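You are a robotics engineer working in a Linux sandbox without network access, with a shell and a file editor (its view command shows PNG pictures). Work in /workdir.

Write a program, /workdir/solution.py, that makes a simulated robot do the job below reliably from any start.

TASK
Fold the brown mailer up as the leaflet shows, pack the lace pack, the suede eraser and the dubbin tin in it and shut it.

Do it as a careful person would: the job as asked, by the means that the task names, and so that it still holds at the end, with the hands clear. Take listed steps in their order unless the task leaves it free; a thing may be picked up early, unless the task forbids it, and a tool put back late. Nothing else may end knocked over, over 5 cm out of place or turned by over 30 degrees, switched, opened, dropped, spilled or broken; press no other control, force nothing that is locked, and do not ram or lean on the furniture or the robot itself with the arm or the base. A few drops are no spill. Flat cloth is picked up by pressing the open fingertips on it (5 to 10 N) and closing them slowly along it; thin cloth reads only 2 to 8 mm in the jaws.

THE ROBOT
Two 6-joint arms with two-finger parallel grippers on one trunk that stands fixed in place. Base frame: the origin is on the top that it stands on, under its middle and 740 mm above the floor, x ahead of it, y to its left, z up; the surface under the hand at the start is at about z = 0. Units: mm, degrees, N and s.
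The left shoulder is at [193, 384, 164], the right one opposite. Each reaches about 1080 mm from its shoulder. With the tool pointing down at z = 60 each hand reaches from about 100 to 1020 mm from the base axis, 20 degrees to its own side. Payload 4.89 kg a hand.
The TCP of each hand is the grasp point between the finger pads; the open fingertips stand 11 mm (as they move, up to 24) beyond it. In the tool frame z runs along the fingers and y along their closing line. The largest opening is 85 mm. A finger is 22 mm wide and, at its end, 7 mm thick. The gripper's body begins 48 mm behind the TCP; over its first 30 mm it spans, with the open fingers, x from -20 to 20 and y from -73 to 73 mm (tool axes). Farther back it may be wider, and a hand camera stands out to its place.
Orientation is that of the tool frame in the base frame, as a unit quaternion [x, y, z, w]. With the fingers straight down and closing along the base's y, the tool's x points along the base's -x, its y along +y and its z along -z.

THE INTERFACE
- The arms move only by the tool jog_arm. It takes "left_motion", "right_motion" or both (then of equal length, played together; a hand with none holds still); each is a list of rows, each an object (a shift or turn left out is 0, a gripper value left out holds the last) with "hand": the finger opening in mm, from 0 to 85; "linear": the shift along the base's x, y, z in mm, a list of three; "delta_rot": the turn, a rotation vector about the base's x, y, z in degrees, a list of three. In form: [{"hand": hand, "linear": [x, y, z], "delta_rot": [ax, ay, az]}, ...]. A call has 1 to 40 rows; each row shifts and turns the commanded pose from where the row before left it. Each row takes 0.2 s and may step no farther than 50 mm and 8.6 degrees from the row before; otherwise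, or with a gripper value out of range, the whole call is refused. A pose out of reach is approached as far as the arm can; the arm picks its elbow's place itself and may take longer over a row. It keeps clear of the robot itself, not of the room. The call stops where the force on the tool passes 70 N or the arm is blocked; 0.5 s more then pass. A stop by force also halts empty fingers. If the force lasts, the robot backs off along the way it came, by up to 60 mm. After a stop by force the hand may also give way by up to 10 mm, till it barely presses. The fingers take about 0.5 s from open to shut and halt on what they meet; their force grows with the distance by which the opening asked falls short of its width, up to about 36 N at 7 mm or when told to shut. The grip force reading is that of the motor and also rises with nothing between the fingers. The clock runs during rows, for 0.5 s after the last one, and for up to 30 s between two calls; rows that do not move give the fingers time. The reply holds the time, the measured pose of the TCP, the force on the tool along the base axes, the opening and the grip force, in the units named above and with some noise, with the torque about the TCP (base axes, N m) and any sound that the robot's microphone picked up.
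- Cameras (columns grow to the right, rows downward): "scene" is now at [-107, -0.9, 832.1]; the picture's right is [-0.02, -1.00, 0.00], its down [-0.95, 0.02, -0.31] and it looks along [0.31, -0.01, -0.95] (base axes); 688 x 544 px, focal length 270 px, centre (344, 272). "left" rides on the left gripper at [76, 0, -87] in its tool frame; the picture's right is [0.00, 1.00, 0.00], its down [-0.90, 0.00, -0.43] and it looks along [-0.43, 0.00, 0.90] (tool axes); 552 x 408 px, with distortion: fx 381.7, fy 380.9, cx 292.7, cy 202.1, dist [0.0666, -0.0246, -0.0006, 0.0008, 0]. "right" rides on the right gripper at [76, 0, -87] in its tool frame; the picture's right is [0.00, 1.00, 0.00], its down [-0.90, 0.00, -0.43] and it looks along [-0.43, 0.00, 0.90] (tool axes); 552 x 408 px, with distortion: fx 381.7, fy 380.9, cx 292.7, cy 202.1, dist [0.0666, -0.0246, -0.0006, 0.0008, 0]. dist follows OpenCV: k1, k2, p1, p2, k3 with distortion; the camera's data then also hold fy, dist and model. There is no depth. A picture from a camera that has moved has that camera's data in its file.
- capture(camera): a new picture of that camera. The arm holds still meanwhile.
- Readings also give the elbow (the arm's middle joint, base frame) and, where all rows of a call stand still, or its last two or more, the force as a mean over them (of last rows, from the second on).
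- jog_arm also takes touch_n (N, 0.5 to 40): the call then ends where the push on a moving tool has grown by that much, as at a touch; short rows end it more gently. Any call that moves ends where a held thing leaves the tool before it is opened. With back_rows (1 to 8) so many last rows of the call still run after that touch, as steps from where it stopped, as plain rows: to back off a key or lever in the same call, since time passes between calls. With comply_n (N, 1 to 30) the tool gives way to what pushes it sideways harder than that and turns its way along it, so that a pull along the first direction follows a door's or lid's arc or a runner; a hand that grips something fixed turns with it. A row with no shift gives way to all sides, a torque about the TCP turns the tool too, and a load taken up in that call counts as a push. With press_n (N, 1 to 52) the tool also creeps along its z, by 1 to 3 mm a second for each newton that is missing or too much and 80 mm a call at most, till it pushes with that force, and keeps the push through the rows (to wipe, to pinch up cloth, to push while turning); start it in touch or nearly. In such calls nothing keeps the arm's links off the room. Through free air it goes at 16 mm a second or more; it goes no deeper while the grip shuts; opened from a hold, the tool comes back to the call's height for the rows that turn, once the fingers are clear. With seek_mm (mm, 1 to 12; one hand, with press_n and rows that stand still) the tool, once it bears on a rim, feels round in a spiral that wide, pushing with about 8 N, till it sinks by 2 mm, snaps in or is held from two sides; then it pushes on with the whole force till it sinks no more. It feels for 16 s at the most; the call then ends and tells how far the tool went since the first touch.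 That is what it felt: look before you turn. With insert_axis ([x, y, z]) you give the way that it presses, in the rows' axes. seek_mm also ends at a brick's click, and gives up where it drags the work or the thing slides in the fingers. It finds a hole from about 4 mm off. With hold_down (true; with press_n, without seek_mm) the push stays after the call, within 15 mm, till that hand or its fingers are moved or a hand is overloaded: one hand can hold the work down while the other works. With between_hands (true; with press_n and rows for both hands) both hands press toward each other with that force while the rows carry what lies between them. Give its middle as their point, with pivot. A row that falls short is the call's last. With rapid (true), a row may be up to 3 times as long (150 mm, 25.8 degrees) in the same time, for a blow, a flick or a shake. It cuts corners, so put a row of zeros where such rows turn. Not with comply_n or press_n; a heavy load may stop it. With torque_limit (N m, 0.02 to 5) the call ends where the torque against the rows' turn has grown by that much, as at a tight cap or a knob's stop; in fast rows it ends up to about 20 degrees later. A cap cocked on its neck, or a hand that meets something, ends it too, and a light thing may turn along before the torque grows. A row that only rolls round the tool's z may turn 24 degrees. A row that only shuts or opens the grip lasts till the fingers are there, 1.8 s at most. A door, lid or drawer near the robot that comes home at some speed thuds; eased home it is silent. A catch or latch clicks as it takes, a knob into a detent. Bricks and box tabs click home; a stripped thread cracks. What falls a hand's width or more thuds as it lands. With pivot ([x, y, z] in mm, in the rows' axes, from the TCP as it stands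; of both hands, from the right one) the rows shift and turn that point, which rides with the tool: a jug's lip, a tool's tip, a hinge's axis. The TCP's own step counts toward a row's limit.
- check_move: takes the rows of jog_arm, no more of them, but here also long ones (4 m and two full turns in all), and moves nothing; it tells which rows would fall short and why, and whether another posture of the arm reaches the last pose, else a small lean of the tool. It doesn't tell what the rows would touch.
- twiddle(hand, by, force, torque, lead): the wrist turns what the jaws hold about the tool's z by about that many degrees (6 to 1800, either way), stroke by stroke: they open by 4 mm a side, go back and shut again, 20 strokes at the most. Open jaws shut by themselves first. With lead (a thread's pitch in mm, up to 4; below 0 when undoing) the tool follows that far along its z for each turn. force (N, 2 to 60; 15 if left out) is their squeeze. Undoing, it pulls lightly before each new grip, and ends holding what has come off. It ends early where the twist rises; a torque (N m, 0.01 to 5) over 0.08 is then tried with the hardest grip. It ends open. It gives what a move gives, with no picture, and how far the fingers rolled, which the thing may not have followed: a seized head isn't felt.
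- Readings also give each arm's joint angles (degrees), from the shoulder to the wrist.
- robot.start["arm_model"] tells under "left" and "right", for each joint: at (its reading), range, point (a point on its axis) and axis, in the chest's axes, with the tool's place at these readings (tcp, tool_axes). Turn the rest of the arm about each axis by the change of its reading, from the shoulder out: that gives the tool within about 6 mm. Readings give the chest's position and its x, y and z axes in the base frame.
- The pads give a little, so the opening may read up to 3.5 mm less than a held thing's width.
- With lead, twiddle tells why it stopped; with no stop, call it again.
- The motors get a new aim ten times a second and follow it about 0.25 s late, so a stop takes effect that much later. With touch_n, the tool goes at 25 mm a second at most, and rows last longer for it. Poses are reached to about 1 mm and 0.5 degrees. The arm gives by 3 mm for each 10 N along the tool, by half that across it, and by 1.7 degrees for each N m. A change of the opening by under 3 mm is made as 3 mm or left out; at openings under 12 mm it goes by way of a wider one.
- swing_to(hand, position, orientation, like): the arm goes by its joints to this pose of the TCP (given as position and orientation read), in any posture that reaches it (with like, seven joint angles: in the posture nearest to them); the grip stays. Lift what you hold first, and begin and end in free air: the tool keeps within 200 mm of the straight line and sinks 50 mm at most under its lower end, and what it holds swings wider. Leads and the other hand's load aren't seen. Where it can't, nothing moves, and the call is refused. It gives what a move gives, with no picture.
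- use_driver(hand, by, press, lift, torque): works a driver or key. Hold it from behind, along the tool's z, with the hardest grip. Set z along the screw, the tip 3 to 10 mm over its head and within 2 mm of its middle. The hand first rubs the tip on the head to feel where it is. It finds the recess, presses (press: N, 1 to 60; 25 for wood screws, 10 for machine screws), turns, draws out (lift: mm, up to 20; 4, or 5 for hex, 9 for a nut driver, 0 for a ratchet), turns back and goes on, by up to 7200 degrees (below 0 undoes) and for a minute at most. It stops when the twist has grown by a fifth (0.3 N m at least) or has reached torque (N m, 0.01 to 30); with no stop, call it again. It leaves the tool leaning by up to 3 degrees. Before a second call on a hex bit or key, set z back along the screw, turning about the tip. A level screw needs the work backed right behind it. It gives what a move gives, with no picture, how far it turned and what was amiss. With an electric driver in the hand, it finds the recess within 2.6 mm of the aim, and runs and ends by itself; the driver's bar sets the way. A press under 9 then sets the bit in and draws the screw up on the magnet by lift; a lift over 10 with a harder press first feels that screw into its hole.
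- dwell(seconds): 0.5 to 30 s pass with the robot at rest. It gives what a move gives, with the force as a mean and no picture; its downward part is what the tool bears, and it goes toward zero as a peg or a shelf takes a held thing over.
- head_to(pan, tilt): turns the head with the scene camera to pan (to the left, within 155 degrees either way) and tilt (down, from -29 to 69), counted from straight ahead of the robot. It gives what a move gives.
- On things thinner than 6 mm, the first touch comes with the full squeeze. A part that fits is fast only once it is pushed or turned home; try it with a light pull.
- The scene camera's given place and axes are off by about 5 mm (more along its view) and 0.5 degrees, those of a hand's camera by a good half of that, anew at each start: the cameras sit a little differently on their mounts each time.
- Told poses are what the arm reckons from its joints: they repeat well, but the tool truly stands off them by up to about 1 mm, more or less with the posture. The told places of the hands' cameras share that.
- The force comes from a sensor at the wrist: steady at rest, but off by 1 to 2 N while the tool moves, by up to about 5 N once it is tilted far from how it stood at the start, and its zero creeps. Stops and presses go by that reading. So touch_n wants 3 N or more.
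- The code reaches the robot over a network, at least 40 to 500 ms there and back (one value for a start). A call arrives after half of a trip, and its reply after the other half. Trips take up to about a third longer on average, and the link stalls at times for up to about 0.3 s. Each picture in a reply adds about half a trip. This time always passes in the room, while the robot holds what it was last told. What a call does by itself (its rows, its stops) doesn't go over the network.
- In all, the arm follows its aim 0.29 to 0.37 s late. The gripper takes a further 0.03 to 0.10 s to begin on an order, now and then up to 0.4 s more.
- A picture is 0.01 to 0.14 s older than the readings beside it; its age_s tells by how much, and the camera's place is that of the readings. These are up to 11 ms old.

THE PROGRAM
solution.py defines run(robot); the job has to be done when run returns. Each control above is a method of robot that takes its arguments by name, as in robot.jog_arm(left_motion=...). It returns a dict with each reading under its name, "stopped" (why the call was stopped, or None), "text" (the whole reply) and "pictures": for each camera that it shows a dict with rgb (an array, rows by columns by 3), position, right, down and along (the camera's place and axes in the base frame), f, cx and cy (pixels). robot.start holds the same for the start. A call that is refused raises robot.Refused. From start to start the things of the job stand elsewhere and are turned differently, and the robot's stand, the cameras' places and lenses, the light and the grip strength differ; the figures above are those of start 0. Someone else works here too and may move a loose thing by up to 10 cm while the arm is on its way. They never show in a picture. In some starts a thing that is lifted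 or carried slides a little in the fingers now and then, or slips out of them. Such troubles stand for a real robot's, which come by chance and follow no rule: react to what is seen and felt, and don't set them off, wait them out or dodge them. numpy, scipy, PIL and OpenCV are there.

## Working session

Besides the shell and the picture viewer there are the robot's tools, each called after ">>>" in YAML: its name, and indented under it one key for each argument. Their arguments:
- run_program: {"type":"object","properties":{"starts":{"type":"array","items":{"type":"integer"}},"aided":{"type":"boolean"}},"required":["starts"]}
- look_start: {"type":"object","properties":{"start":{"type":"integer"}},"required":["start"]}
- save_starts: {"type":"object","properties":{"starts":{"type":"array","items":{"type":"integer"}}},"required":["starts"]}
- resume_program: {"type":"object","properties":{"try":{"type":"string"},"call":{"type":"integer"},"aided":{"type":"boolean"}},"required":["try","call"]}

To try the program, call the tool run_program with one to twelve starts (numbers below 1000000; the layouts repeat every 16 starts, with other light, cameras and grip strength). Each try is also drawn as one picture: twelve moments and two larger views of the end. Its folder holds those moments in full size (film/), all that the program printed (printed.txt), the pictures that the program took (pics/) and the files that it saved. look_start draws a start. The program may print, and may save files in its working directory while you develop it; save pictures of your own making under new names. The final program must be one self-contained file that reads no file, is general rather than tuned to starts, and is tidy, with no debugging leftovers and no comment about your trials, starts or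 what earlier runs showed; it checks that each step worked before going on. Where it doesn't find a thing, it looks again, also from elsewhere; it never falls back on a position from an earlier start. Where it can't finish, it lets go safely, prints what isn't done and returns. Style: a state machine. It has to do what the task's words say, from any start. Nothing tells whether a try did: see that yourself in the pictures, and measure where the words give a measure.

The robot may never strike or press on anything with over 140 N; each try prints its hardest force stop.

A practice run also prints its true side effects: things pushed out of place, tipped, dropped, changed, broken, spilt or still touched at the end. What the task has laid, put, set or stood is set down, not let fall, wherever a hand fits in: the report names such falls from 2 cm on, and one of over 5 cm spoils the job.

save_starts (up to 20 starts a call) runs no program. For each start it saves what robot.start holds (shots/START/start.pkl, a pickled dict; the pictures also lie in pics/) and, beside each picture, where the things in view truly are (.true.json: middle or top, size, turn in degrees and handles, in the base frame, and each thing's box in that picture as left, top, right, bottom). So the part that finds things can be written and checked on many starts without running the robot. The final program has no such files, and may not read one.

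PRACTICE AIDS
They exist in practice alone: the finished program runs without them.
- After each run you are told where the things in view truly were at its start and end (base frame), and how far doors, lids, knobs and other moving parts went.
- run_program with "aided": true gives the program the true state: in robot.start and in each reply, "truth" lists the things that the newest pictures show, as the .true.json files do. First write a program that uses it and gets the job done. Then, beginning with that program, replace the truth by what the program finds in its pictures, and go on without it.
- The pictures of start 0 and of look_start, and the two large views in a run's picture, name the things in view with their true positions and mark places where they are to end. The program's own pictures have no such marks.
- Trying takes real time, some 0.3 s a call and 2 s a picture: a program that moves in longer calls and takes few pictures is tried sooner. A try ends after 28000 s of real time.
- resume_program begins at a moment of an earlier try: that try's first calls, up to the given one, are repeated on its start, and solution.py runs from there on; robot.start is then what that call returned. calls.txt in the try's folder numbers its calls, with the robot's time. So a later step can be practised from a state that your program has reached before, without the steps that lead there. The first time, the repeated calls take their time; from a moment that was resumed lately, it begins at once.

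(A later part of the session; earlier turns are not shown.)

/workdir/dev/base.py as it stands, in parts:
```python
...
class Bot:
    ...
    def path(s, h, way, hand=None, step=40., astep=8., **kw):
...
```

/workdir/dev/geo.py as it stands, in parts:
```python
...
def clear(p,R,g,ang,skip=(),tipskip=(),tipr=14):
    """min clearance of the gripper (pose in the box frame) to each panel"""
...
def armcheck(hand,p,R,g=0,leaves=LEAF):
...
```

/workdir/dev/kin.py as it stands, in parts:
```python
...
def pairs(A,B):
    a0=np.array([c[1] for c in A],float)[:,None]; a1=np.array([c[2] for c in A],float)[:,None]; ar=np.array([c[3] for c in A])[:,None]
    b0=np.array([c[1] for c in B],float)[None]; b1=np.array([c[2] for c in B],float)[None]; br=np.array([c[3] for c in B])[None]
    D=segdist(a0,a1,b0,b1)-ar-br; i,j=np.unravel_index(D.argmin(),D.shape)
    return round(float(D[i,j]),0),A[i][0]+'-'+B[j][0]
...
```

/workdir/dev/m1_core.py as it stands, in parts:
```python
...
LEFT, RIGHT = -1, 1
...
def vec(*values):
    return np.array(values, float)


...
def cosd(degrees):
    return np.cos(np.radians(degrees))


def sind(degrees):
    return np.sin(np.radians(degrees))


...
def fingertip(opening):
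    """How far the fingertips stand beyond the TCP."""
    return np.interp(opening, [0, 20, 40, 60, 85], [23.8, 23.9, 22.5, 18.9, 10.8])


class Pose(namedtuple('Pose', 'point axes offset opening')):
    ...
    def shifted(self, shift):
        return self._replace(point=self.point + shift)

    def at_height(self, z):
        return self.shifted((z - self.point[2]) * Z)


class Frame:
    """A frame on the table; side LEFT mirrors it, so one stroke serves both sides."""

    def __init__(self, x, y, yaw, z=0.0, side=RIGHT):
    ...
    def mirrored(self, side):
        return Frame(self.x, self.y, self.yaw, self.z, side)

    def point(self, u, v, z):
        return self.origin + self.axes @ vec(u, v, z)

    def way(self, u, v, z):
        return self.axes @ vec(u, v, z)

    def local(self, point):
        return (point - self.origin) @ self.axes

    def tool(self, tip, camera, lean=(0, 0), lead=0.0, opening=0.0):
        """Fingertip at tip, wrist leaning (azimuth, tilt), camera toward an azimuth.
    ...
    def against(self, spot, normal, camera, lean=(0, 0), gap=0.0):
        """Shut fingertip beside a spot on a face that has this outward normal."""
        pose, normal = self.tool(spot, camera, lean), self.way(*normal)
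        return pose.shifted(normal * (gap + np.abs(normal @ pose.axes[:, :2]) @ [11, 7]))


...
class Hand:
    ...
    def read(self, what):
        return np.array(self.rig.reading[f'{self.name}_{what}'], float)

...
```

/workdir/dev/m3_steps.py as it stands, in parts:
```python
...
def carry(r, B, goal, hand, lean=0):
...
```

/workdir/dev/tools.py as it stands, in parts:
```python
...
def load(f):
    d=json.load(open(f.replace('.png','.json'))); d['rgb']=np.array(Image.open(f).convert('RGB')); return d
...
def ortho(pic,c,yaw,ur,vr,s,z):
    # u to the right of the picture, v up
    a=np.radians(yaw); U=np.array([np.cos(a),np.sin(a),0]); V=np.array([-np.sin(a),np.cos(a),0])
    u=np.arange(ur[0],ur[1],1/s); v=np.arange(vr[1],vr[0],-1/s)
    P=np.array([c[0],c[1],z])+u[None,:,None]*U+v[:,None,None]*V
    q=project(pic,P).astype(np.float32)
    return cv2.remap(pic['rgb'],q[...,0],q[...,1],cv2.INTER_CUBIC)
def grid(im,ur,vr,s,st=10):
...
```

```bash
cd /workdir; cat dev/geo.py dev/chk.py dev/t7.py dev/kin.py dev/tools.py dev/mont.py dev/e8.py; ls runs start0 start0/pics shots/0 shots/0/*
```

```text
import numpy as np
from scipy.spatial.transform import Rotation as Rot
import kin
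A=lambda *v: np.array(v,float)
EAR=[(0,3),(43,3),(47,7),(47,61),(24,74.5),(0,74.5)]
WING=[(0,3),(20,7),(37,16),(52,29),(65.5,45),(65.5,70),(0,96)]
FLAP=[(0,-72.5),(46,-72.5),(58,-69),(65.5,-61),(68.5,-50),(68.5,50),(65.5,61),(58,69),(46,72.5),(0,72.5)]
def rect(l,w,w2=None): w2=w2 or w; return [(0,-w),(l,-w2),(l,w2),(0,w)]
def panels(a):
    """name -> (origin, e1 (away from hinge), e2 (along hinge), n (inner face), polygon)"""
    g=lambda k: np.radians(a.get(k,0.)); P={}
    def add(name,o,d,e,n,poly):
        t=g(name); d,n=np.cos(t)*d+np.sin(t)*n,np.cos(t)*n-np.sin(t)*d
        P[name]=(o,d,e,n,np.array(poly,float)); return o,d,e,n
    U,V,Z=np.eye(3); c=1.6*Z
    add('floor',c-88*U,U,V,Z,rect(176,51.5))
    for w,s in (('B',1),('F',-1)):
        o,d,e,n=add(w,c+s*51.5*V,s*V,U,Z,rect(75.5,85))
        for q,t in (('L',-1),('R',1)): add(q+w+'E',o+t*85*U,t*U,d,n,EAR)
        if w=='B':
            o,d,e,n=add('lid',o+75.5*d,d,U,n,rect(99.5,77.5))
            for q,t in (('L',-1),('R',1)): add(q+'W',o+t*77.5*U,t*U,d,n,WING)
            add('flap',o+99.5*d,d,U,n,FLAP)
    for q,t in (('L',-1),('R',1)):
        o,d,e,n=add(q+'O',c+t*88*U,t*U,V,Z,rect(76,53.5))
        o,d,e,n=add(q+'T',o+76*d,d,V,n,rect(6.5,49))
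        add(q+'I',o+6.5*d,d,V,n,rect(74,49,46.5))
    return P
def pdist(pan,X):
    o,d,e,n,poly=pan; r=X-o; q=np.stack([r@d,r@e],-1); h=np.abs(r@n)
    a=poly; b=np.roll(poly,-1,0); ab=b-a
    w=q[:,None]-a[None]; t=np.clip((w*ab).sum(-1)/(ab*ab).sum(-1),0,1)
    D=np.linalg.norm(w-t[...,None]*ab,axis=-1).min(1)
    cr=ab[None,:,0]*w[...,1]-ab[None,:,1]*w[...,0]
    D[(cr>=0).all(1)|(cr<=0).all(1)]=0
    return np.where(D>0,np.hypot(D,np.maximum(h-1.6,0)),h-1.6)
def boxpts(x,y,z,st=6):
    ax=[np.linspace(a,b,max(2,int(np.ceil(abs(b-a)/st))+1)) for a,b in (x,y,z)]
    G=np.stack(np.meshgrid(*ax,indexing='ij'),-1); m=np.ones(G.shape[:3],bool); m[1:-1,1:-1,1:-1]=0
    return G[m]
_c={}
def grip(g):
    g=round(g)
    if g in _c: return _c[g]
    w=g/2; tz=kin.tipz(g); parts={}
    f=[];k=[]
    ky=np.interp(g,[0,40,85],[63,72,75]); kz=np.interp(g,[0,40,85],[-62,-70,-80])
    for s in (1,-1):
        f+=[boxpts((-11,11),(s*w,s*(w+7)),(tz-37,tz),4),boxpts((-9,9),(s*(w+7),s*(w+12.5)),(tz-37,tz-7),5)]
        for t in np.linspace(0,1,7):
            y=(1-t)*(w+25)+t*ky; z=(1-t)*(tz-42)+t*kz
            k.append(boxpts((-17,17),(s*(y-20),s*y),(z-4,z+2),9))
        k.append(boxpts((-19.5,19.5),(s*w,s*(w+20)),(tz-50,tz-38),7))
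    parts['fin']=np.vstack(f); parts['link']=np.vstack(k)
    parts['palm']=boxpts((-20,20),(-45,45),(-100,-48),10)
    t=np.radians(np.arange(0,360,15))
    parts['body']=np.vstack([np.stack([r*np.cos(t),r*np.sin(t),z+0*t],-1) for z,r in [(-80,30),(-90,36)]+[(z,39) for z in range(-100,-285,-12)]])
    parts['cam']=np.vstack([boxpts((72,100),(-22,22),(-115,-80),8),boxpts((38,80),(-12,12),(-125,-108),10)])
    parts['lamp']=boxpts((-56,-38),(-16,16),(-120,-82),7)
    names=np.concatenate([[n]*len(p) for n,p in parts.items()])
    _c[g]=(np.vstack(list(parts.values())),names); return _c[g]
def clear(p,R,g,ang,skip=(),tipskip=(),tipr=14):
    """min clearance of the gripper (pose in the box frame) to each panel"""
    X0,names=grip(g); X=p+X0@R.T; out=[]; tz=kin.tipz(g)
    for n,pan in panels(ang).items():
        if n in skip: continue
        D=pdist(pan,X)
        if n in tipskip: D=np.where(X0[:,2]>tz-tipr,99,D)
        i=D.argmin(); out.append((round(float(D[i]),1),n,str(names[i])))
    m=names!='fin'; i=X[m,2].argmin(); out.append((round(float(X[m,2][i]),1),'table',str(names[m][i])))
    return sorted(out)
def leaflet(c,yaw):
    a=np.radians(yaw); U=A(np.cos(a),np.sin(a),0); V=A(-np.sin(a),np.cos(a),0); t=np.radians(54)
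    d=np.cos(t)*V+np.sin(t)*A(0,0,1); L=265/np.sin(t)
    return (A(c[0],c[1],133)-d*L/2,d,U,np.cross(U,d),np.array(rect(L,210),float))
LAY=[((152,-126),-92,(542,-4),-85),((160,-94),-93,(609,-25),-91),((153,-85),-69,(582,-55),-81),((162,-84),-58,(558,-74),-95),((137,-126),-79,(600,-42),-95),((149,-125),-92,(586,-92),-86),((167,-70),-126,(570,-106),-105),((109,-130),-95,(600,-126),-92),((174,-50),-82,(603,-7),-97),((150,-106),-107,(566,18),-85),((101,-147),-99,(597,-6),-84),((130,-126),-83,(532,-146),-90),((170,-10),-122,(597,-64),-84),((145,-105),-70,(546,-118),-82),((147,-128),-128,(569,-101),-93),((165,-76),-104,(562,-31),-86)]
LEAF=[leaflet(l[2],l[3]) for l in LAY]
def armcheck(hand,p,R,g=0,leaves=LEAF):
    r=kin.arm(hand,p,R,g)
    if r is None: return None
    q,caps=r
    X=np.vstack([p+grip(g)[0][::3]@R.T]); lf=min(pdist(l,X).min() for l in leaves)
    for k,a,b,rad in caps:
        if k in('w1','w2','w3','fa'):
            Y=a+np.linspace(0,1,6)[:,None]*(b-a); lf=min(lf,min(pdist(l,Y).min() for l in leaves)-rad)
    low=min(min(a[2],b[2])-rad for k,a,b,rad in caps if k in('w1','w2','w3','fa'))
    return dict(q=q.round(),self=kin.selfclear(caps),post=kin.pairs([c for c in caps if c[0] not in('sh','base')],kin.POST),leaf=round(float(lf)),low=round(low),caps=caps)
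if __name__=='__main__':
    for k,l in enumerate(LEAF):
        print(k,(l[0]+210*l[2]).round(),(l[0]-210*l[2]).round())
import sys; sys.path.insert(0,'/workdir/dev')
exec(open('/workdir/dev/m1_core.py').read())
import geo,kin
np.set_printoptions(precision=1,suppress=True)
def check(tag,hand,B,pose,ang,other=None,n=2,**kw):
    """pose in base frame; B an unmirrored frame"""
    p,R=pose.tcp,pose.axes
    r=geo.armcheck(hand,p,R,pose.opening)
    if r is None: print(tag,'no ik'); return
    c=geo.clear(B.local(p),B.axes.T@R,pose.opening,ang,**kw)[:n]
    o=''
    if other is not None:
        r2=kin.arm('left' if hand=='right' else 'right',other.tcp,other.axes,other.opening)
        o=kin.pairs(r['caps'],r2[1])
    print(f"{tag} {hand[0]} el{r['q'][2]:.0f} q6 {r['q'][4]:.0f} q7 {r['q'][5]:.0f} self{r['self']} post{r['post'][0]} leaf{r['leaf']} low{r['low']}",c,o)
from chk import *
import itertools
def ear_pose(M,end,a,d,az,tilt=45):
    return M.against((85+d*cosd(a)+1.6*sind(a), end*(51.5-d*sind(a)+1.6*cosd(a)), 16),(sind(a),end*cosd(a),0),az,(az,tilt))
def ev(hand,poses):
    o=[]
    for p in poses:
        r=geo.armcheck(hand,p.tcp,p.axes,p.opening)
        o.append((r['q'][2],r['self'][0],r['leaf'],r['post'][0]) if r else (999,-99,-99,-99))
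    o=np.array(o); return f"el{o[:,0].max():.0f} s{o[:,1].min():.0f} lf{o[:,2].min():.0f} p{o[:,3].min():.0f}"
def ears(M):
    b=[ear_pose(M,1,-25,38,10).shifted(M.way(0,4,0))]+[ear_pose(M,1,a,34,np.interp(a,[45,135],[10,-8])) for a in (45,90,135)]
    f=[ear_pose(M,-1,-25,38,5).shifted(M.way(0,-4,0))]+[ear_pose(M,-1,a,34,np.interp(a,[45,135],[5,10])) for a in (45,90,135)]
    return b,f
for P in ((278,-80,-72),(272,-62,-62),(285,-70,-66),(280,-65,-68),(290,-75,-70)):
    B=Frame(*P); M=B.mirrored(LEFT); b,f=ears(B)
    print(P,'BE',ev('right',b),'FE',ev('right',f),'| panel',ev('left',[M.tool((158,0,3.2),20,(20,28),lead=11)]),'lift',ev('left',[B.tool((-35,-138,0),-90,lead=-11)]),'hook',ev('right',[B.tool((-30,-134,8),-90,lead=-11)]),'corners',M.point(246,46,0)[:2],M.point(246,-46,0)[:2])
for P in ((297,-75,-95),(305,-75,-98),(300,-75,-102),(310,-70,-92)):
    B=Frame(*P); M=B.mirrored(LEFT); b,f=ears(M)
    print(P,'BE',ev('left',b),'FE',ev('left',f),'corners',M.point(246,46,0)[:2],M.point(246,-46,0)[:2],'Rend',B.point(246,-46,0)[:2])
B=Frame(285,-70,-66)
for a in (-20,0,45,90,110,135): check(a,'right',B,ear_pose(B,-1,a,34,np.interp(a,[45,135],[5,10])),dict(B=85,F=88,RBE=68,RFE=a),tipskip=('RFE',),n=3)
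import numpy as np
Z=np.array([0,0,1.]); MIR=np.array([1,-1,1.])
def ik(hand,p,R,flip=1):
    """returns (q deg[6], capsules list) or None"""
    p=np.asarray(p,float); t=R[:,2].copy(); x=R[:,0].copy()
    if hand=='left': p=p*MIR; t=t*MIR; x=x*MIR
    B=np.array([60,-420,163.5]); W3=p-242*t; r=W3-B; rho=np.hypot(r[0],r[1])
    if rho<135: return None
    q1=np.arctan2(r[1],r[0])-np.arcsin(134/rho)
    d=np.array([np.cos(q1),np.sin(q1),0]); n=np.array([-d[1],d[0],0])
    e5=np.cross(t,n); s=np.linalg.norm(e5); e5=flip*e5/s
    q6=flip*np.arctan2(s,t@n)
    W2=W3-100*e5; a=(W2-B)@d; h=W2[2]-B[2]; L=np.hypot(a,h)
    c=(L*L-425**2-392**2)/(2*425*392)
    if abs(c)>1: return None
    q4=np.arccos(c); q2=np.arctan2(a,h)-np.arctan2(392*np.sin(q4),425+392*np.cos(q4))
    e2=np.sin(q2)*d+np.cos(q2)*Z; e3=np.sin(q2+q4)*d+np.cos(q2+q4)*Z
    q5=q2+q4+np.pi/2-np.arctan2(e5@d,e5@Z)
    q5=(np.degrees(q5)+76.5)%360-76.5
    q7=np.arctan2(np.cross(-e5,x)@t,-e5@x)
    S=B+138*n; E=S+425*e2-131*n; W1=E+392*e3
    caps=[('sh',B-100*Z,B+20*Z,60),('ua0',S-100*n,S+20*n,60),('ua',S,S+400*e2,50),('el',E+20*n,E+140*n,55),('fa',E+10*e3,E+390*e3,38),
          ('w1',W1-20*n,W1+120*n,40),('w2',W2-20*e5,W2+100*e5,40),('w3',W3-20*t,W3+60*t,40),('body',W3+60*t,W3+125*t,39),('base',B*[1,1,0],B*[1,1,0]+20*Z,75)]
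    if hand=='left': caps=[(k,a*MIR,b*MIR,r) for k,a,b,r in caps]
    return np.array([np.degrees(q1),np.degrees(q2),np.degrees(q4),q5,np.degrees(q6),np.degrees(q7)]),caps
def tipz(g): return np.interp(g,[0,20,40,60,85],[23.8,23.9,22.5,18.9,10.8])
def handcaps(p,R,g=0):
    w=g/2; tz=tipz(g); ky=np.interp(g,[0,40,85],[56,64,65]); kz=np.interp(g,[0,40,85],[-60,-70,-85])
    L=[('cam',(86,-6,-98),(86,6,-98),19),('lamp',(-45,-5,-92),(-45,5,-108),13),('palm',(0,-20,-75),(0,20,-75),22)]
    for s in (1,-1):
        L+=[('fin',(0,s*(w+4),tz-9),(0,s*(w+6),tz-40),11),('link',(0,s*(w+18),tz-46),(0,s*ky,kz),15)]
    return [(k,p+R@np.array(a,float),p+R@np.array(b,float),r) for k,a,b,r in L]
def segdist(a0,a1,b0,b1):
    d1=a1-a0; d2=b1-b0; r=a0-b0
    a=(d1*d1).sum(-1); e=(d2*d2).sum(-1); f=(d2*r).sum(-1); c=(d1*r).sum(-1); b=(d1*d2).sum(-1)
    den=a*e-b*b; s=np.clip((b*f-c*e)/np.maximum(den,1e-9),0,1)
    t=np.clip((b*s+f)/e,0,1); s=np.clip((b*t-c)/a,0,1)
    return np.linalg.norm(a0+d1*s[...,None]-b0-d2*t[...,None],axis=-1)
def pairs(A,B):
    a0=np.array([c[1] for c in A],float)[:,None]; a1=np.array([c[2] for c in A],float)[:,None]; ar=np.array([c[3] for c in A])[:,None]
    b0=np.array([c[1] for c in B],float)[None]; b1=np.array([c[2] for c in B],float)[None]; br=np.array([c[3] for c in B])[None]
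    D=segdist(a0,a1,b0,b1)-ar-br; i,j=np.unravel_index(D.argmin(),D.shape)
    return round(float(D[i,j]),0),A[i][0]+'-'+B[j][0]
POST=[('post',np.array([0,0,0.]),np.array([0,0,60.]),45),('brk',np.array([-60,0,120.]),np.array([35,0,120.]),24),('pole',np.array([0,0,120.]),np.array([-130,0,650.]),22),('pole2',np.array([-130,0,650.]),np.array([-130,0,850.]),50)]
def arm(hand,p,R,g=0,flip=1):
    r=ik(hand,p,R,flip)
    if r is None: return None
    return r[0],r[1]+handcaps(np.asarray(p,float),R,g)
def selfclear(caps):
    near=[c for c in caps if c[0] in('sh','ua0','ua','base')]
    far=[c for c in caps if c[0] not in('sh','ua0','ua','base','el','fa')]
    a=pairs(far,near)
    b=pairs([c for c in far if c[0] not in ('w1','w2')],[c for c in caps if c[0]=='fa'])
    c=pairs([c for c in caps if c[0]=='fa'],[c for c in caps if c[0] in('sh','base','ua0')])
    return min(a,b,c)
import numpy as np, cv2, json, glob
from PIL import Image
def load(f):
    d=json.load(open(f.replace('.png','.json'))); d['rgb']=np.array(Image.open(f).convert('RGB')); return d
def project(pic,P):
    d=np.asarray(P,float)-np.asarray(pic['position'])
    z=d@np.asarray(pic['along']); x=d@np.asarray(pic['right'])/z; y=d@np.asarray(pic['down'])/z
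    if pic.get('dist') is not None:
        k1,k2,p1,p2,k3=pic['dist']; r=x*x+y*y; r=np.minimum(r,1.6); g=1+r*(k1+r*(k2+r*k3))
        x,y=x*g+2*p1*x*y+p2*(r+2*x*x), y*g+p1*(r+2*y*y)+2*p2*x*y
    return np.stack([pic['cx']+pic['f']*x, pic['cy']+pic.get('fy',pic['f'])*y],-1)
def ortho(pic,c,yaw,ur,vr,s,z):
    # u to the right of the picture, v up
    a=np.radians(yaw); U=np.array([np.cos(a),np.sin(a),0]); V=np.array([-np.sin(a),np.cos(a),0])
    u=np.arange(ur[0],ur[1],1/s); v=np.arange(vr[1],vr[0],-1/s)
    P=np.array([c[0],c[1],z])+u[None,:,None]*U+v[:,None,None]*V
    q=project(pic,P).astype(np.float32)
    return cv2.remap(pic['rgb'],q[...,0],q[...,1],cv2.INTER_CUBIC)
def grid(im,ur,vr,s,st=10):
    im=im.copy(); o=im.copy()
    for u in range(int(np.ceil(ur[0]/st))*st,int(ur[1]),st):
        x=int(round((u-ur[0])*s)); cv2.line(o,(x,0),(x,im.shape[0]),(0,0,255) if u%50 else (255,0,0),1)
    for v in range(int(np.ceil(vr[0]/st))*st,int(vr[1]),st):
        y=int(round((vr[1]-v)*s)); cv2.line(o,(0,y),(im.shape[1],y),(0,0,255) if v%50 else (255,0,0),1)
    im=cv2.addWeighted(im,.8,o,.2,0)
    for u in range(int(np.ceil(ur[0]/50))*50,int(ur[1]),50): cv2.putText(im,str(u),(int((u-ur[0])*s),12),0,.45,(255,0,0))
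    for v in range(int(np.ceil(vr[0]/50))*50,int(vr[1]),50): cv2.putText(im,str(v),(0,int((vr[1]-v)*s)),0,.45,(255,0,0))
    return im
import sys
from PIL import Image, ImageDraw
def mont(files, out, cols=3, scale=1.0, rot=False):
    ims=[Image.open(f).convert('RGB') for f in files]
    if rot: ims=[i.rotate(180) for i in ims]
    ims=[i.resize((int(i.width*scale),int(i.height*scale)),Image.LANCZOS) for i in ims]
    w=max(i.width for i in ims); h=max(i.height for i in ims)
    W=Image.new('RGB',(w*min(cols,len(ims)),h*((len(ims)+cols-1)//cols)))
    for k,i in enumerate(ims):
        ImageDraw.Draw(i).text((3,3),files[k].split('/')[-1],fill=(255,0,0))
        W.paste(i,((k%cols)*w,(k//cols)*h))
    W.save(out)
if __name__=='__main__':
    out=sys.argv[1]; cols=int(sys.argv[2]); scale=float(sys.argv[3]); fs=sys.argv[4:]
    r = fs[0]=='rot'
    mont(fs[1:] if r else fs,out,cols,scale,r)
def run(robot):
    r = Rig(robot); L, R = r.left, r.right
    L.aim = L.aim._replace(opening=0); B = r.look(); u = -35
    edge = lambda v, z: B.tool((u, v, z), -90, lead=-11)
    fw = lambda: truth(r.reading).get('front wall', {}).get('now')
    L.aim = start = L.measured(edge(0, 0)); rad = 74.5
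    arc = lambda a: vec(0, -rad * cosd(a) - 1.6 * sind(a), 76.5 * sind(a))
    print(B.local(start.point), L.read('wrist_force') @ B.axes, R.read('wrist_force') @ B.axes)
    for a0, a1 in ((0, 4), (6, 10), (12, 16), (18, 22), (24, 30)):
        L.move(*[start.shifted(B.way(*(arc(a) - arc(0)))) for a in np.arange(a0, a1 + 1, 2)], step=4)
        print(a1, B.local(L.measured(L.aim).point), L.read('wrist_force') @ B.axes, R.read('wrist_force') @ B.axes, fw(), B.local(R.read('position')))
    r.cap('left')
shots/0/start.pkl

runs:
002_start1
003_start0
004_start0
005_start0
006_start0
007_start0
008_start0
009_start0
010_start0
011_start0
012_start7
013_start0
014_start0
015_start0
016_start0
017_start0
018_start0
019_start0
020_start0
021_start0
022_start0
023_start0
024_start0
025_start0
026_start0
027_start0
028_start0
029_start0
030_start0
031_start0

shots/0:
pics
start.pkl

shots/0/pics:
000_left.json
000_left.png
000_left.true.json
000_right.json
000_right.png
000_right.true.json
000_scene.json
000_scene.png
000_scene.true.json

start0:
pics

start0/pics:
000_left.json
000_left.png
000_right.json
000_right.png
000_scene.json
000_scene.png
```

View /workdir/start0/pics/000_scene.png

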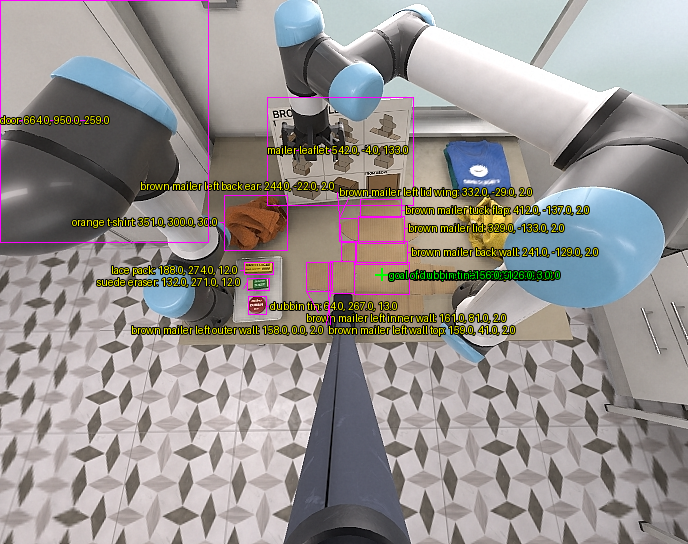

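```bash
cd /workdir; ls runs/029_start0 runs/029_start0/film runs/029_start0/pics; cat runs/029_start0/printed.txt | cut -c1-260; tail -50 runs/029_start0/calls.txt | cut -c1-140
```

```text
runs/029_start0:
calls.txt
film
film.png
pics
printed.txt
solution.py

runs/029_start0/film:
00_55s.png
01_77s.png
02_98s.png
03_118s.png
04_142s.png
05_169s.png
06_185s.png
07_211s.png
08_249s.png
09_280s.png
10_315s.png
11_340s.png

runs/029_start0/pics:
114_scene.json
114_scene.png
115_scene.json
115_scene.png
156_scene.json
156_scene.png
161_scene.json
161_scene.png
174_scene.json
174_scene.png
184_scene.json
184_scene.png
199_scene.json
199_scene.png
[19] ('pre', np.float64(-0.30338277288624127), np.float64(-124.19809616747666), array([ -35. , -122.1,    0.3])) F [-0.9 -6.7  0.3] M[273.0, -81.0, 2.0] y-73.0 t0 | BW=82 LBE=-11 L=1 RBE=-11
[20] 30 F [ 0.2 -0.4 -0.1] M[273.0, -81.0, 2.0] y-73.0 t0 | BW=82 LBE=-11 L=1 RBE=-11
[22] let go F [ 0.1 -0.7  0.4] M[273.0, -81.0, 2.0] y-73.0 t0 | BW=82 LBE=-11 L=1 RBE=-11
[30] ('pre', np.float64(-0.30338277288624127), np.float64(-123.59811708346079), array([ -33.9, -121.9,   -0.3])) F [-0.3 -4.1  0.3] M[273.0, -81.0, 2.0] y-73.0 t0 | BW=82 LBE=-10 L=1 RBE=-10
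[31] 60 F [-1.4 -8.3  6.9] M[274.0, -81.0, 2.0] y-73.0 t0 | BW=82 FW=58 LBE=-10 L=1 RBE=-10
[32] let go F [-0.1 -0.6 -0.1] M[274.0, -81.0, 2.0] y-73.0 t0 | BW=82 FW=26 LBE=-10 L=1 RBE=-10
[44] 90 F [-1.9 -1.9  0.3] M[274.0, -82.0, 2.0] y-73.0 t0 | BW=82 FW=89 LBE=-10 LWT=2 L=1
[45] 144 F [-1.6 -6.7  7.1] M[276.0, -82.0, 2.0] y-72.0 t0 | BW=81 FW=140 LBE=-10 LFE=-6 LWT=2 L=1 RBE=-10 RFE=-5
[47] ('top', array([-30.2,  -4.1,  31.2])) F [ 0.3  3.3 26.4] M[276.0, -82.0, 2.0] y-72.0 t0 | BW=81 FW=152 LBE=-10 LFE=-36 LWT=2 L=1 RBE=-10 RFE=-36
[52] back F [-0.5  1.   0.3] M[276.0, -82.0, 2.0] y-72.0 t0 | BW=81 FW=86 LBE=-10 LFE=-16 LWT=2 L=1 RFE=-16
[55] behind F [-0.7  1.  -1.6] M[276.0, -82.0, 2.0] y-72.0 t0 | BW=81 LBE=-10 LFE=-16 LWT=2 RBE=-10
[56] 40 F [-0.7  4.1 -1.8] M[276.0, -82.0, 2.0] y-72.0 t1 | LBE=-10 LFE=-16 LWT=2 RBE=29 RFE=-16 ROW=-1
[57] 90 F [ 1.1  1.7 -1.3] M[275.0, -82.0, 2.0] y-73.0 t0 | BW=92 LBE=-10 LFE=-16 LWT=2 RBE=88 RFE=-16 ROW=-1 RWT=1
[58] 135 F [ 0.5 -0.4 -0.7] M[275.0, -82.0, 2.0] y-73.0 t0 | BW=86 FW=86 LBE=-10 LFE=-16 LWT=2 RBE=131 RFE=-16 RWT=1
[60] back F [-1.8  0.7 -1.5] M[275.0, -82.0, 2.0] y-73.0 t0 | LBE=-10 LFE=-16 LWT=2 RBE=67 RFE=-16 RWT=1
[64] behind F [-0.6  0.5  0.8] M[275.0, -82.0, 2.0] y-73.0 t0 | FW=86 LBE=-10 LFE=-16 LWT=2 RBE=67 RFE=-16 RWT=1
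[65] a F [ 0.3 -0.4  0.8] M[275.0, -82.0, 2.0] y-73.0 t0 | FW=113 LBE=-10 LFE=-16 LWT=2 RBE=67 RWT=1
[66] b F [ 0.8 -0.   0.8] M[275.0, -82.0, 2.0] y-73.0 t0 | FW=129 LBE=-10 LFE=-16 LWT=2 RBE=67 RWT=1
[67] c F [0.3 0.1 0.9] M[275.0, -82.0, 2.0] y-73.0 t0 | FW=129 LBE=-10 LFE=-16 LWT=2 RBE=67 RFE=-5 RWT=1
[68] d F [0.4 0.6 0.3] M[275.0, -82.0, 2.0] y-73.0 t0 | BW=80 FW=128 LBE=-10 LFE=-16 LWT=2 RBE=67 RFE=-5
[69] e F [0.7 0.5 0.6] M[275.0, -82.0, 2.0] y-73.0 t0 | BW=80 FW=121 LBE=-10 LFE=-16 LWT=2 RBE=67 RFE=-5
[71] f F [-0.2  0.2  0.1] M[275.0, -82.0, 2.0] y-73.0 t0 | BW=80 FW=113 LBE=-10 LFE=-16 LWT=2 RBE=67 RFE=-5
[73] back F [ 0.2 -0.1  0.1] M[276.0, -82.0, 2.0] y-73.0 t0 | FW=122 LBE=-10 LFE=-16 LWT=2 RBE=67 RFE=2 RWT=1
116 234.5 s jog_arm
117 235.7 s jog_arm
118 236.8 s jog_arm
119 243.4 s jog_arm
120 246.9 s jog_arm
121 249.1 s jog_arm
122 250.2 s jog_arm
123 251.2 s jog_arm
124 253.3 s jog_arm
125 253.4 s capture
126 257.4 s jog_arm
127 259.7 s jog_arm
128 263.3 s jog_arm
129 265.2 s jog_arm
130 265.3 s capture
131 270.1 s jog_arm
132 274.9 s jog_arm
133 278.0 s jog_arm
134 280.0 s jog_arm
135 281.9 s jog_arm
136 282.8 s jog_arm
137 283.8 s jog_arm
138 284.7 s jog_arm
139 288.9 s jog_arm
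140 290.5 s dwell
141 292.6 s jog_arm
142 292.7 s capture
143 298.1 s jog_arm
144 301.1 s jog_arm
145 303.8 s jog_arm
146 306.6 s jog_arm
147 310.1 s jog_arm
148 311.7 s dwell
149 312.9 s jog_arm
150 315.0 s jog_arm
151 315.1 s capture
152 318.5 s jog_arm
153 320.9 s jog_arm
154 322.6 s jog_arm
155 323.9 s jog_arm
156 326.5 s jog_arm
157 327.8 s jog_arm
158 328.9 s jog_arm
159 330.2 s jog_arm
160 333.8 s jog_arm
161 335.4 s dwell
162 337.5 s jog_arm
163 338.5 s jog_arm
164 339.4 s jog_arm
165 339.5 s capture
```

View /workdir/runs/029_start0/film.png

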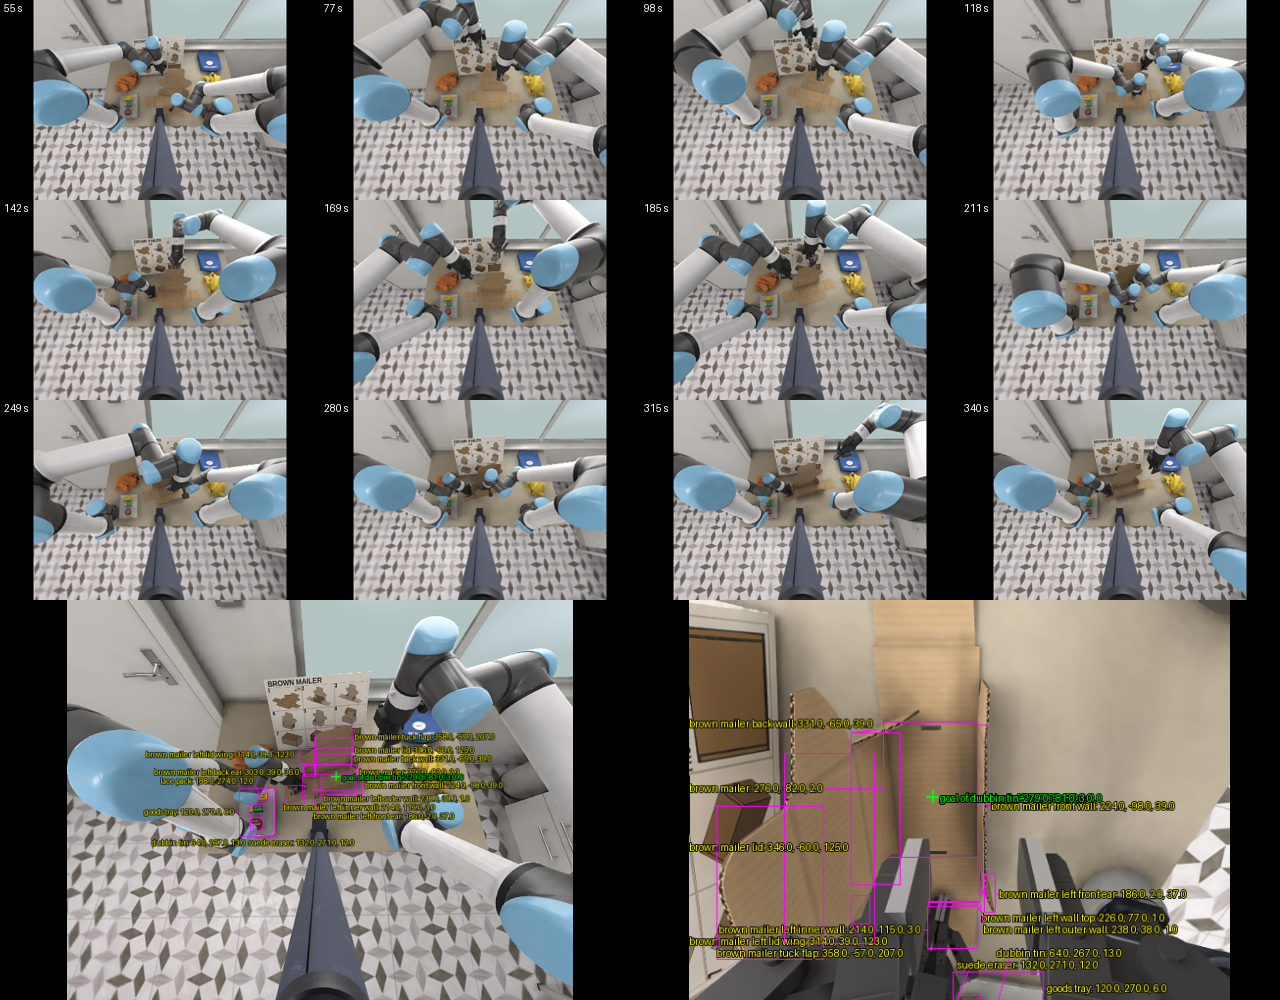

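```bash
cd /workdir
python3 - <<'E'
import json,glob
seen={}
for k in range(16):
    for f in glob.glob(f'shots/{k}/pics/*.true.json'):
        d=json.load(open(f)); d=d if isinstance(d,list) else d.get('things',d)
        for t in d:
            if 'mailer' in t['name'] and 'leaflet' not in t['name']: continue
            seen.setdefault(t['name'],{})[k]=t
for n,v in seen.items():
    t=list(v.values())[0]; print(n,len(v),{k:t[k] for k in t if k not in('name','box')})
    import numpy as np
    c=np.array([x.get('centre',x.get('top')) for x in v.values()]); print('   ',c.min(0),c.max(0))
E
```

```text
lace pack 16 {'centre': [188.0, 274.0, 12.0], 'size': [90.0, 32.0, 17.0], 'yaw': -89.0, 'tilt': 0, 'foot_top_z': [4.0, 21.0]}
    [148. 237.  12.] [195. 284.  12.]
suede eraser 16 {'centre': [132.0, 271.0, 12.0], 'size': [68.0, 29.0, 17.0], 'yaw': -84.0, 'tilt': 0, 'foot_top_z': [4.0, 21.0]}
    [ 92. 240.  12.] [139. 282.  12.]
dubbin tin 16 {'centre': [64.0, 267.0, 13.0], 'size': [54.0, 54.0, 17.0], 'yaw': -87.0, 'tilt': 0, 'foot_top_z': [4.0, 21.0]}
    [ 24. 229.  13.] [ 72. 280.  13.]
mailer leaflet 16 {'centre': [542.0, -4.0, 133.0], 'size': [420.0, 193.0, 265.0], 'yaw': -85.0, 'tilt': 0, 'foot_top_z': [0.0, 265.0]}
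    [ 532. -146.  133.] [609.  18. 133.]
orange t-shirt 16 {'centre': [351.0, 300.0, 30.0], 'corners': [[258.0, 395.0, 15.0], [341.0, 194.0, 13.0], [464.0, 263.0, 6.0], [352.0, 400.0, 9.0]], 'top_z': 88.0, 'own_corners': [[274.0, 321.0, 2.0], [340.0, 271.0, 4.0], [339.0, 214.0, 1.0], [296.0, 389.0, 1.0]], 'lies_open': 0.18, 'neck': [450.0, 275.0, 9.0]}
    [351. 300.  30.] [351. 300.  30.]
door 4 {'centre': [664.0, 950.0, 259.0], 'handles': [[584.0, 678.0, 238.0]], 'moves': 'turns', 'axis': [0.0, 0.0, -1.0], 'pivot': [640.0, 1342.0, 260.0], 'now': 0.0, 'shut_open': [0.0, 100.0]}
    [664. 950. 259.] [664. 950. 259.]
door lever 6 {'centre': [664.0, 661.0, 281.0], 'handles': [[586.0, 692.0, 282.0]], 'moves': 'turns', 'axis': [-1.0, 0.0, 0.0], 'pivot': [644.0, 622.0, 280.0], 'now': -0.0, 'shut_open': [0.0, 40.0]}
    [664. 661. 281.] [664. 661. 281.]
```

```bash
cd /workdir; cat > dev/t8.py <<'E'
import sys; sys.path.insert(0,'dev')
from tools import *
pic=load('runs/029_start0/pics/114_scene.png')
pic0=load('start0/pics/000_scene.png')
import pickle
s=pickle.load(open('shots/0/start.pkl','rb'))['pictures']['scene']
im=ortho(s,(0,0),-90,(-600,700),(-100,700),0.9,0)
Image.fromarray(grid(im,(-600,700),(-100,700),0.9,50)).save('tmp/o.png')
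E
python3 dev/t8.py
```

```text
(no output)
```

View /workdir/tmp/o.png

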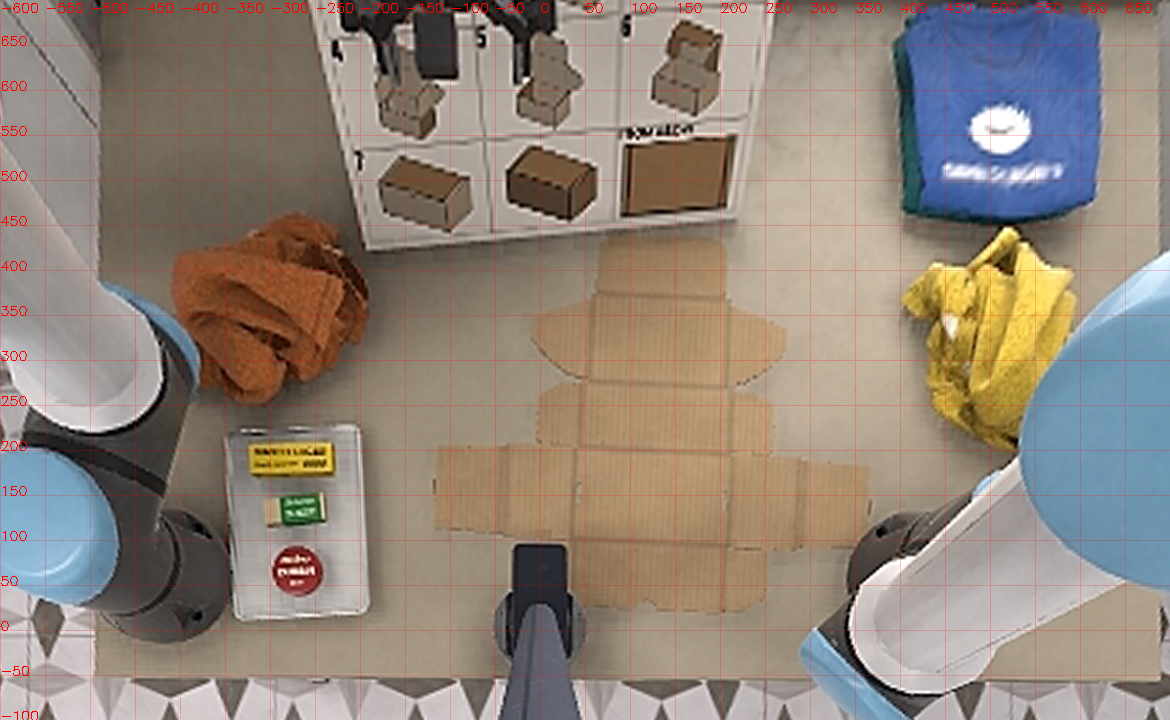

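```bash
cd /workdir; python3 - <<'E'
s=open('dev/m1_core.py').read()
s=s.replace('''    def at_height(self, z):
        return self.shifted((z - self.point[2]) * Z)
''','''    def at_height(self, z):
        return self.shifted((z - self.point[2]) * Z)

    def turned(self, centre, axis, degrees):
        turn = Rotation.from_rotvec(axis * degrees, degrees=True).as_matrix()
        return self._replace(point=centre + turn @ (self.point - centre), axes=turn @ self.axes)
''')
open('dev/m1_core.py','w').write(s)
E
cat > dev/m2_paths.py <<'E'


# ---------------------------------------------------------------- paths

def pinch_pose(M, opening=0.0, lean=12):
    """Jaws astride the front wall, on the side that M calls right."""
    pose = M.tool((50, -51.5, 42), 0, (0, lean), opening=opening)
    return pose._replace(offset=vec(0, 0, fingertip(0)))


def ear_spot(end, angle, reach, height):
    spot = (85 + reach * cosd(angle) + 1.6 * sind(angle),
            end * (51.5 - reach * sind(angle) + 1.6 * cosd(angle)), height)
    return spot, (sind(angle), end * cosd(angle), 0)


def back_ear_pose(M, angle, reach=34):
    azimuth = np.interp(angle, [45, 135], [5, -8])
    return M.against(*ear_spot(1, angle, reach, 16), azimuth, (azimuth, 45))


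def front_ear_pose(M, angle):
    return M.against(*ear_spot(-1, angle, 30, 48), 0)


def rolled(M, pose, degrees):
    """The pose, tipped with the box about the crease of M's side wall."""
    return pose.turned(M.point(88, 0, 1.6), np.cross(Z, M.way(1, 0, 0)), degrees)


def side_pose(M, u, z, lean, opening):
    """Jaws across the side wall, the inner finger's tip at (u, z)."""
    centre = (u + opening / 2 * cosd(lean), -12, z - opening / 2 * sind(lean))
    return M.tool(centre, -90, (0, lean), opening=opening)


SIDE_RAISE = [(256, 34, 0, 0), (243, 46, 0, 0), (221, 80, 8, 0), (168, 108, 25, 40), (118, 122, 35, 85)]
SIDE_ROLL = [(80, 125, 35, 85), (58, 119, 35, 85), (42, 103, 35, 80), (34, 80, 35, 68), (40, 56, 20, 53),
             (57, 38, 5, 33), (74, 36, 0, 16)]
E
cat > build.sh <<'E'
#!/bin/sh
cd /workdir && cat dev/m1_core.py dev/m2_paths.py dev/m3_steps.py dev/d_rig.py dev/$1.py > solution.py && python3 -m py_compile solution.py
E
sed -i "s#^import geo,kin#exec(open('/workdir/dev/m2_paths.py').read())\nimport geo,kin#" dev/chk.py
cat >> dev/chk.py <<'E'
def ev(hand,poses,others=None):
    o=[]; oh='left' if hand=='right' else 'right'
    for k,p in enumerate(poses):
        r=geo.armcheck(hand,p.tcp,p.axes,p.opening)
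        d=999
        if r and others is not None:
            q=others; r2=kin.arm(oh,q.tcp,q.axes,q.opening); d=kin.pairs(r['caps'],r2[1])[0] if r2 else -99
        o.append((r['q'][2],r['self'][0],r['leaf'],r['post'][0],d) if r else (999,-99,-99,-99,-99))
    o=np.array(o); return f"el{o[:,0].max():.0f} s{o[:,1].min():.0f} lf{o[:,2].min():.0f} p{o[:,3].min():.0f}"+(f" o{o[:,4].min():.0f}" if others is not None else '')
E
cat > dev/t9.py <<'E'
from chk import *
def station(P,side):
    B=Frame(*P); M=B.mirrored(side); O=B.mirrored(-side)
    w,h=('right','left') if side==RIGHT else ('left','right')
    hold=pinch_pose(O)
    be=[back_ear_pose(M,-22,38).shifted(M.way(0,4,0))]+[back_ear_pose(M,a) for a in (45,90,135)]
    fe=[front_ear_pose(M,a) for a in (-35,45,90,163)]
    sd=[side_pose(M,*q) for q in SIDE_RAISE+SIDE_ROLL]
    print(P,w[0],'HOLD',ev(h,[hold]),'| ROLL',ev(h,[rolled(M,hold,a) for a in (30,60)]),'| BE',ev(w,be,hold),'| FE',ev(w,fe,hold),'| SIDE',ev(w,sd,hold))
    print('     ends',M.point(246,46,0)[:2],M.point(246,-46,0)[:2],O.point(246,46,0)[:2],O.point(246,-46,0)[:2])
if __name__=='__main__':
  for P in ((275,-82,-73),(290,-80,-80),(300,-75,-90),(280,-75,-80),(270,-60,-65),(290,0,-85),(300,30,-90),(280,40,-85)): station(P,RIGHT)
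  for P in ((300,-75,-102),(310,-75,-95),(320,-80,-90),(300,-90,-100),(310,-90,-100)): station(P,LEFT)
E
cd dev; python3 t9.py
```

```text
(275, -82, -73) r HOLD el131 s84 lf205 p88 | ROLL el95 s84 lf199 p87 | BE el154 s60 lf-1 p188 o122 | FE el151 s80 lf146 p185 o23 | SIDE el151 s66 lf90 p150 o45
     ends [ 390.9 -303.8] [ 302.9 -330.7] [247.1 166.7] [159.1 139.8]
(290, -80, -80) r HOLD el131 s84 lf185 p102 | ROLL el96 s81 lf199 p83 | BE el158 s39 lf2 p189 o122 | FE el150 s85 lf144 p186 o23 | SIDE el153 s45 lf105 p133 o45
     ends [ 378.  -314.3] [ 287.4 -330.3] [292.6 170.3] [202.  154.3]
(300, -75, -90) r HOLD el132 s83 lf165 p119 | ROLL el99 s71 lf205 p78 | BE el164 s-0 lf21 p191 o122 | FE el149 s85 lf152 p180 o23 | SIDE el157 s5 lf134 p103 o45
     ends [ 346. -321.] [ 254. -321.] [346. 171.] [254. 171.]
(280, -75, -80) r HOLD el132 s84 lf192 p91 | ROLL el97 s82 lf207 p82 | BE el159 s31 lf10 p189 o122 | FE el151 s84 lf152 p187 o23 | SIDE el154 s35 lf111 p128 o45
     ends [ 368.  -309.3] [ 277.4 -325.3] [282.6 175.3] [192.  159.3]
(270, -60, -65) r HOLD el133 s84 lf213 p79 | ROLL el98 s84 lf190 p106 | BE el148 s75 lf-2 p183 o122 | FE el149 s85 lf140 p188 o23 | SIDE el146 s77 lf55 p178 o45
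     ends [ 415.7 -263.5] [ 332.3 -302.4] [207.7 182.4] [124.3 143.5]
(290, 0, -85) r HOLD el142 s83 lf172 p114 | ROLL el110 s79 lf208 p112 | BE el157 s45 lf15 p181 o122 | FE el142 s85 lf152 p133 o23 | SIDE el151 s70 lf117 p145 o45
     ends [ 357.3 -241.1] [ 265.6 -249.1] [314.4 249.1] [222.7 241.1]
(300, 30, -90) r HOLD el145 s83 lf161 p146 | ROLL el115 s72 lf197 p127 | BE el156 s53 lf25 p181 o122 | FE el137 s85 lf152 p109 o23 | SIDE el153 s70 lf136 p134 o45
     ends [ 346. -216.] [ 254. -216.] [346. 276.] [254. 276.]
(280, 40, -85) r HOLD el148 s83 lf183 p125 | ROLL el116 s80 lf213 p116 | BE el154 s63 lf27 p181 o122 | FE el137 s85 lf160 p101 o23 | SIDE el151 s76 lf136 p122 o45
     ends [ 347.3 -201.1] [ 255.6 -209.1] [304.4 289.1] [212.7 281.1]
(300, -75, -102) l HOLD el150 s83 lf183 p149 | ROLL el118 s81 lf178 p141 | BE el144 s73 lf-1 p181 o122 | FE el132 s85 lf127 p124 o20 | SIDE el142 s76 lf82 p147 o40
     ends [396.1 156.1] [306.2 175.2] [ 293.8 -325.2] [ 203.9 -306.1]
(310, -75, -95) l HOLD el149 s83 lf167 p171 | ROLL el119 s74 lf182 p149 | BE el147 s70 lf-1 p181 o122 | FE el131 s85 lf128 p115 o20 | SIDE el146 s76 lf101 p145 o40
     ends [377.3 166.1] [285.6 174.1] [ 334.4 -324.1] [ 242.7 -316.1]
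(320, -80, -90) l HOLD el148 s82 lf153 p189 | ROLL el120 s67 lf184 p152 | BE el148 s68 lf8 p181 o122 | FE el129 s85 lf128 p112 o20 | SIDE el148 s76 lf113 p148 o40
     ends [366. 166.] [274. 166.] [ 366. -326.] [ 274. -326.]
(300, -90, -100) l HOLD el152 s77 lf181 p163 | ROLL el121 s80 lf183 p144 | BE el143 s72 lf-1 p182 o122 | FE el130 s85 lf131 p114 o20 | SIDE el143 s76 lf91 p143 o40
     ends [388.  144.3] [297.4 160.3] [ 302.6 -340.3] [ 212.  -324.3]
(310, -90, -100) l HOLD el151 s81 lf173 p170 | ROLL el120 s79 lf175 p153 | BE el142 s72 lf-2 p181 o122 | FE el129 s85 lf123 p124 o20 | SIDE el141 s76 lf82 p152 o40
     ends [398.  144.3] [307.4 160.3] [ 312.6 -340.3] [ 222.  -324.3]
```

```bash
cd /workdir/dev; cat > t10.py <<'E'
from chk import *
B=Frame(280,-78,-78)
for tilt in (45,38,32):
  for az0,az1 in ((5,-8),(-5,-8),(0,5),(-10,0)):
    out=[]
    for a,d,g in ((-22,38,4),(20,34,0),(60,34,0),(90,34,0),(115,34,0),(135,34,0)):
        az=np.interp(a,[0,135],[az0,az1]); p=B.against(*ear_spot(1,a,d,16),az,(az,tilt),gap=g)
        r=geo.armcheck('right',p.tcp,p.axes,0)
        c=geo.clear(B.local(p.tcp),B.axes.T@p.axes,0,dict(B=84,F=90,RBE=a,RFE=-16),tipskip=('RBE',),tipr=22)[0]
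        out.append(f"{a}:el{r['q'][2]:.0f} lf{r['leaf']} {c[0]:.0f}{c[1]}/{c[2]}")
    print(tilt,az0,az1,' | '.join(out))
E
python3 t10.py
```

```text
45 5 -8 -22:el140 lf4 -1RBE/fin | 20:el145 lf29 1RBE/fin | 60:el151 lf57 5RO/fin | 90:el155 lf69 5RO/fin | 115:el157 lf76 5RO/fin | 135:el157 lf79 5floor/fin
45 -5 -8 -22:el146 lf21 -2RBE/fin | 20:el151 lf41 -1RBE/fin | 60:el154 lf60 5RO/fin | 90:el157 lf75 5RO/fin | 115:el157 lf80 5RO/fin | 135:el157 lf79 5floor/fin
45 0 5 -22:el143 lf13 -1RBE/fin | 20:el147 lf34 0RBE/fin | 60:el149 lf50 5RO/fin | 90:el150 lf53 5RO/fin | 115:el150 lf52 5RO/fin | 135:el150 lf49 1RW/palm
45 -10 0 -22:el149 lf24 -2RBE/fin | 20:el152 lf44 -0RBE/fin | 60:el154 lf60 5RO/fin | 90:el154 lf68 5RO/fin | 115:el154 lf65 5RO/fin | 135:el153 lf60 1RW/palm
38 5 -8 -22:el141 lf9 -2RBE/fin | 20:el146 lf39 -0RBE/fin | 60:el151 lf63 6RO/fin | 90:el154 lf76 6RO/fin | 115:el156 lf83 5RW/palm | 135:el156 lf85 -1RW/link
38 -5 -8 -22:el146 lf26 -2RBE/fin | 20:el150 lf48 -1RBE/link | 60:el154 lf67 6RO/fin | 90:el156 lf81 6RO/fin | 115:el156 lf85 6RO/fin | 135:el156 lf85 -1RW/link
38 0 5 -22:el143 lf19 -2RBE/fin | 20:el147 lf44 -1RBE/fin | 60:el149 lf57 6RO/fin | 90:el151 lf62 6RW/palm | 115:el150 lf62 -1RW/palm | 135:el150 lf60 0RW/body
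38 -10 0 -22:el148 lf30 -1RBE/fin | 20:el152 lf50 -1RBE/link | 60:el153 lf66 6RO/fin | 90:el154 lf75 6RO/fin | 115:el153 lf74 1RW/palm | 135:el152 lf70 -2RW/link
32 5 -8 -22:el141 lf14 -2RBE/fin | 20:el146 lf44 -1RBE/fin | 60:el150 lf69 7RO/fin | 90:el153 lf83 2RW/palm | 115:el154 lf88 -2RW/link | 135:el155 lf90 -1RW/link
32 -5 -8 -22:el145 lf31 -2RBE/fin | 20:el150 lf53 -2RBE/link | 60:el153 lf72 6RBE/link | 90:el155 lf85 5RW/palm | 115:el155 lf90 -1RW/link | 135:el155 lf90 -1RW/link
32 0 5 -22:el143 lf24 -2RBE/fin | 20:el147 lf49 -2RBE/fin | 60:el149 lf63 7RO/fin | 90:el150 lf70 -2RW/palm | 115:el150 lf71 -2RW/palm | 135:el149 lf71 -1RBE/link
32 -10 0 -22:el147 lf34 -2RBE/fin | 20:el151 lf55 -1RBE/fin | 60:el153 lf71 6RBE/link | 90:el153 lf82 1RW/palm | 115:el152 lf82 -1RW/palm | 135:el151 lf79 -2RW/palm
```

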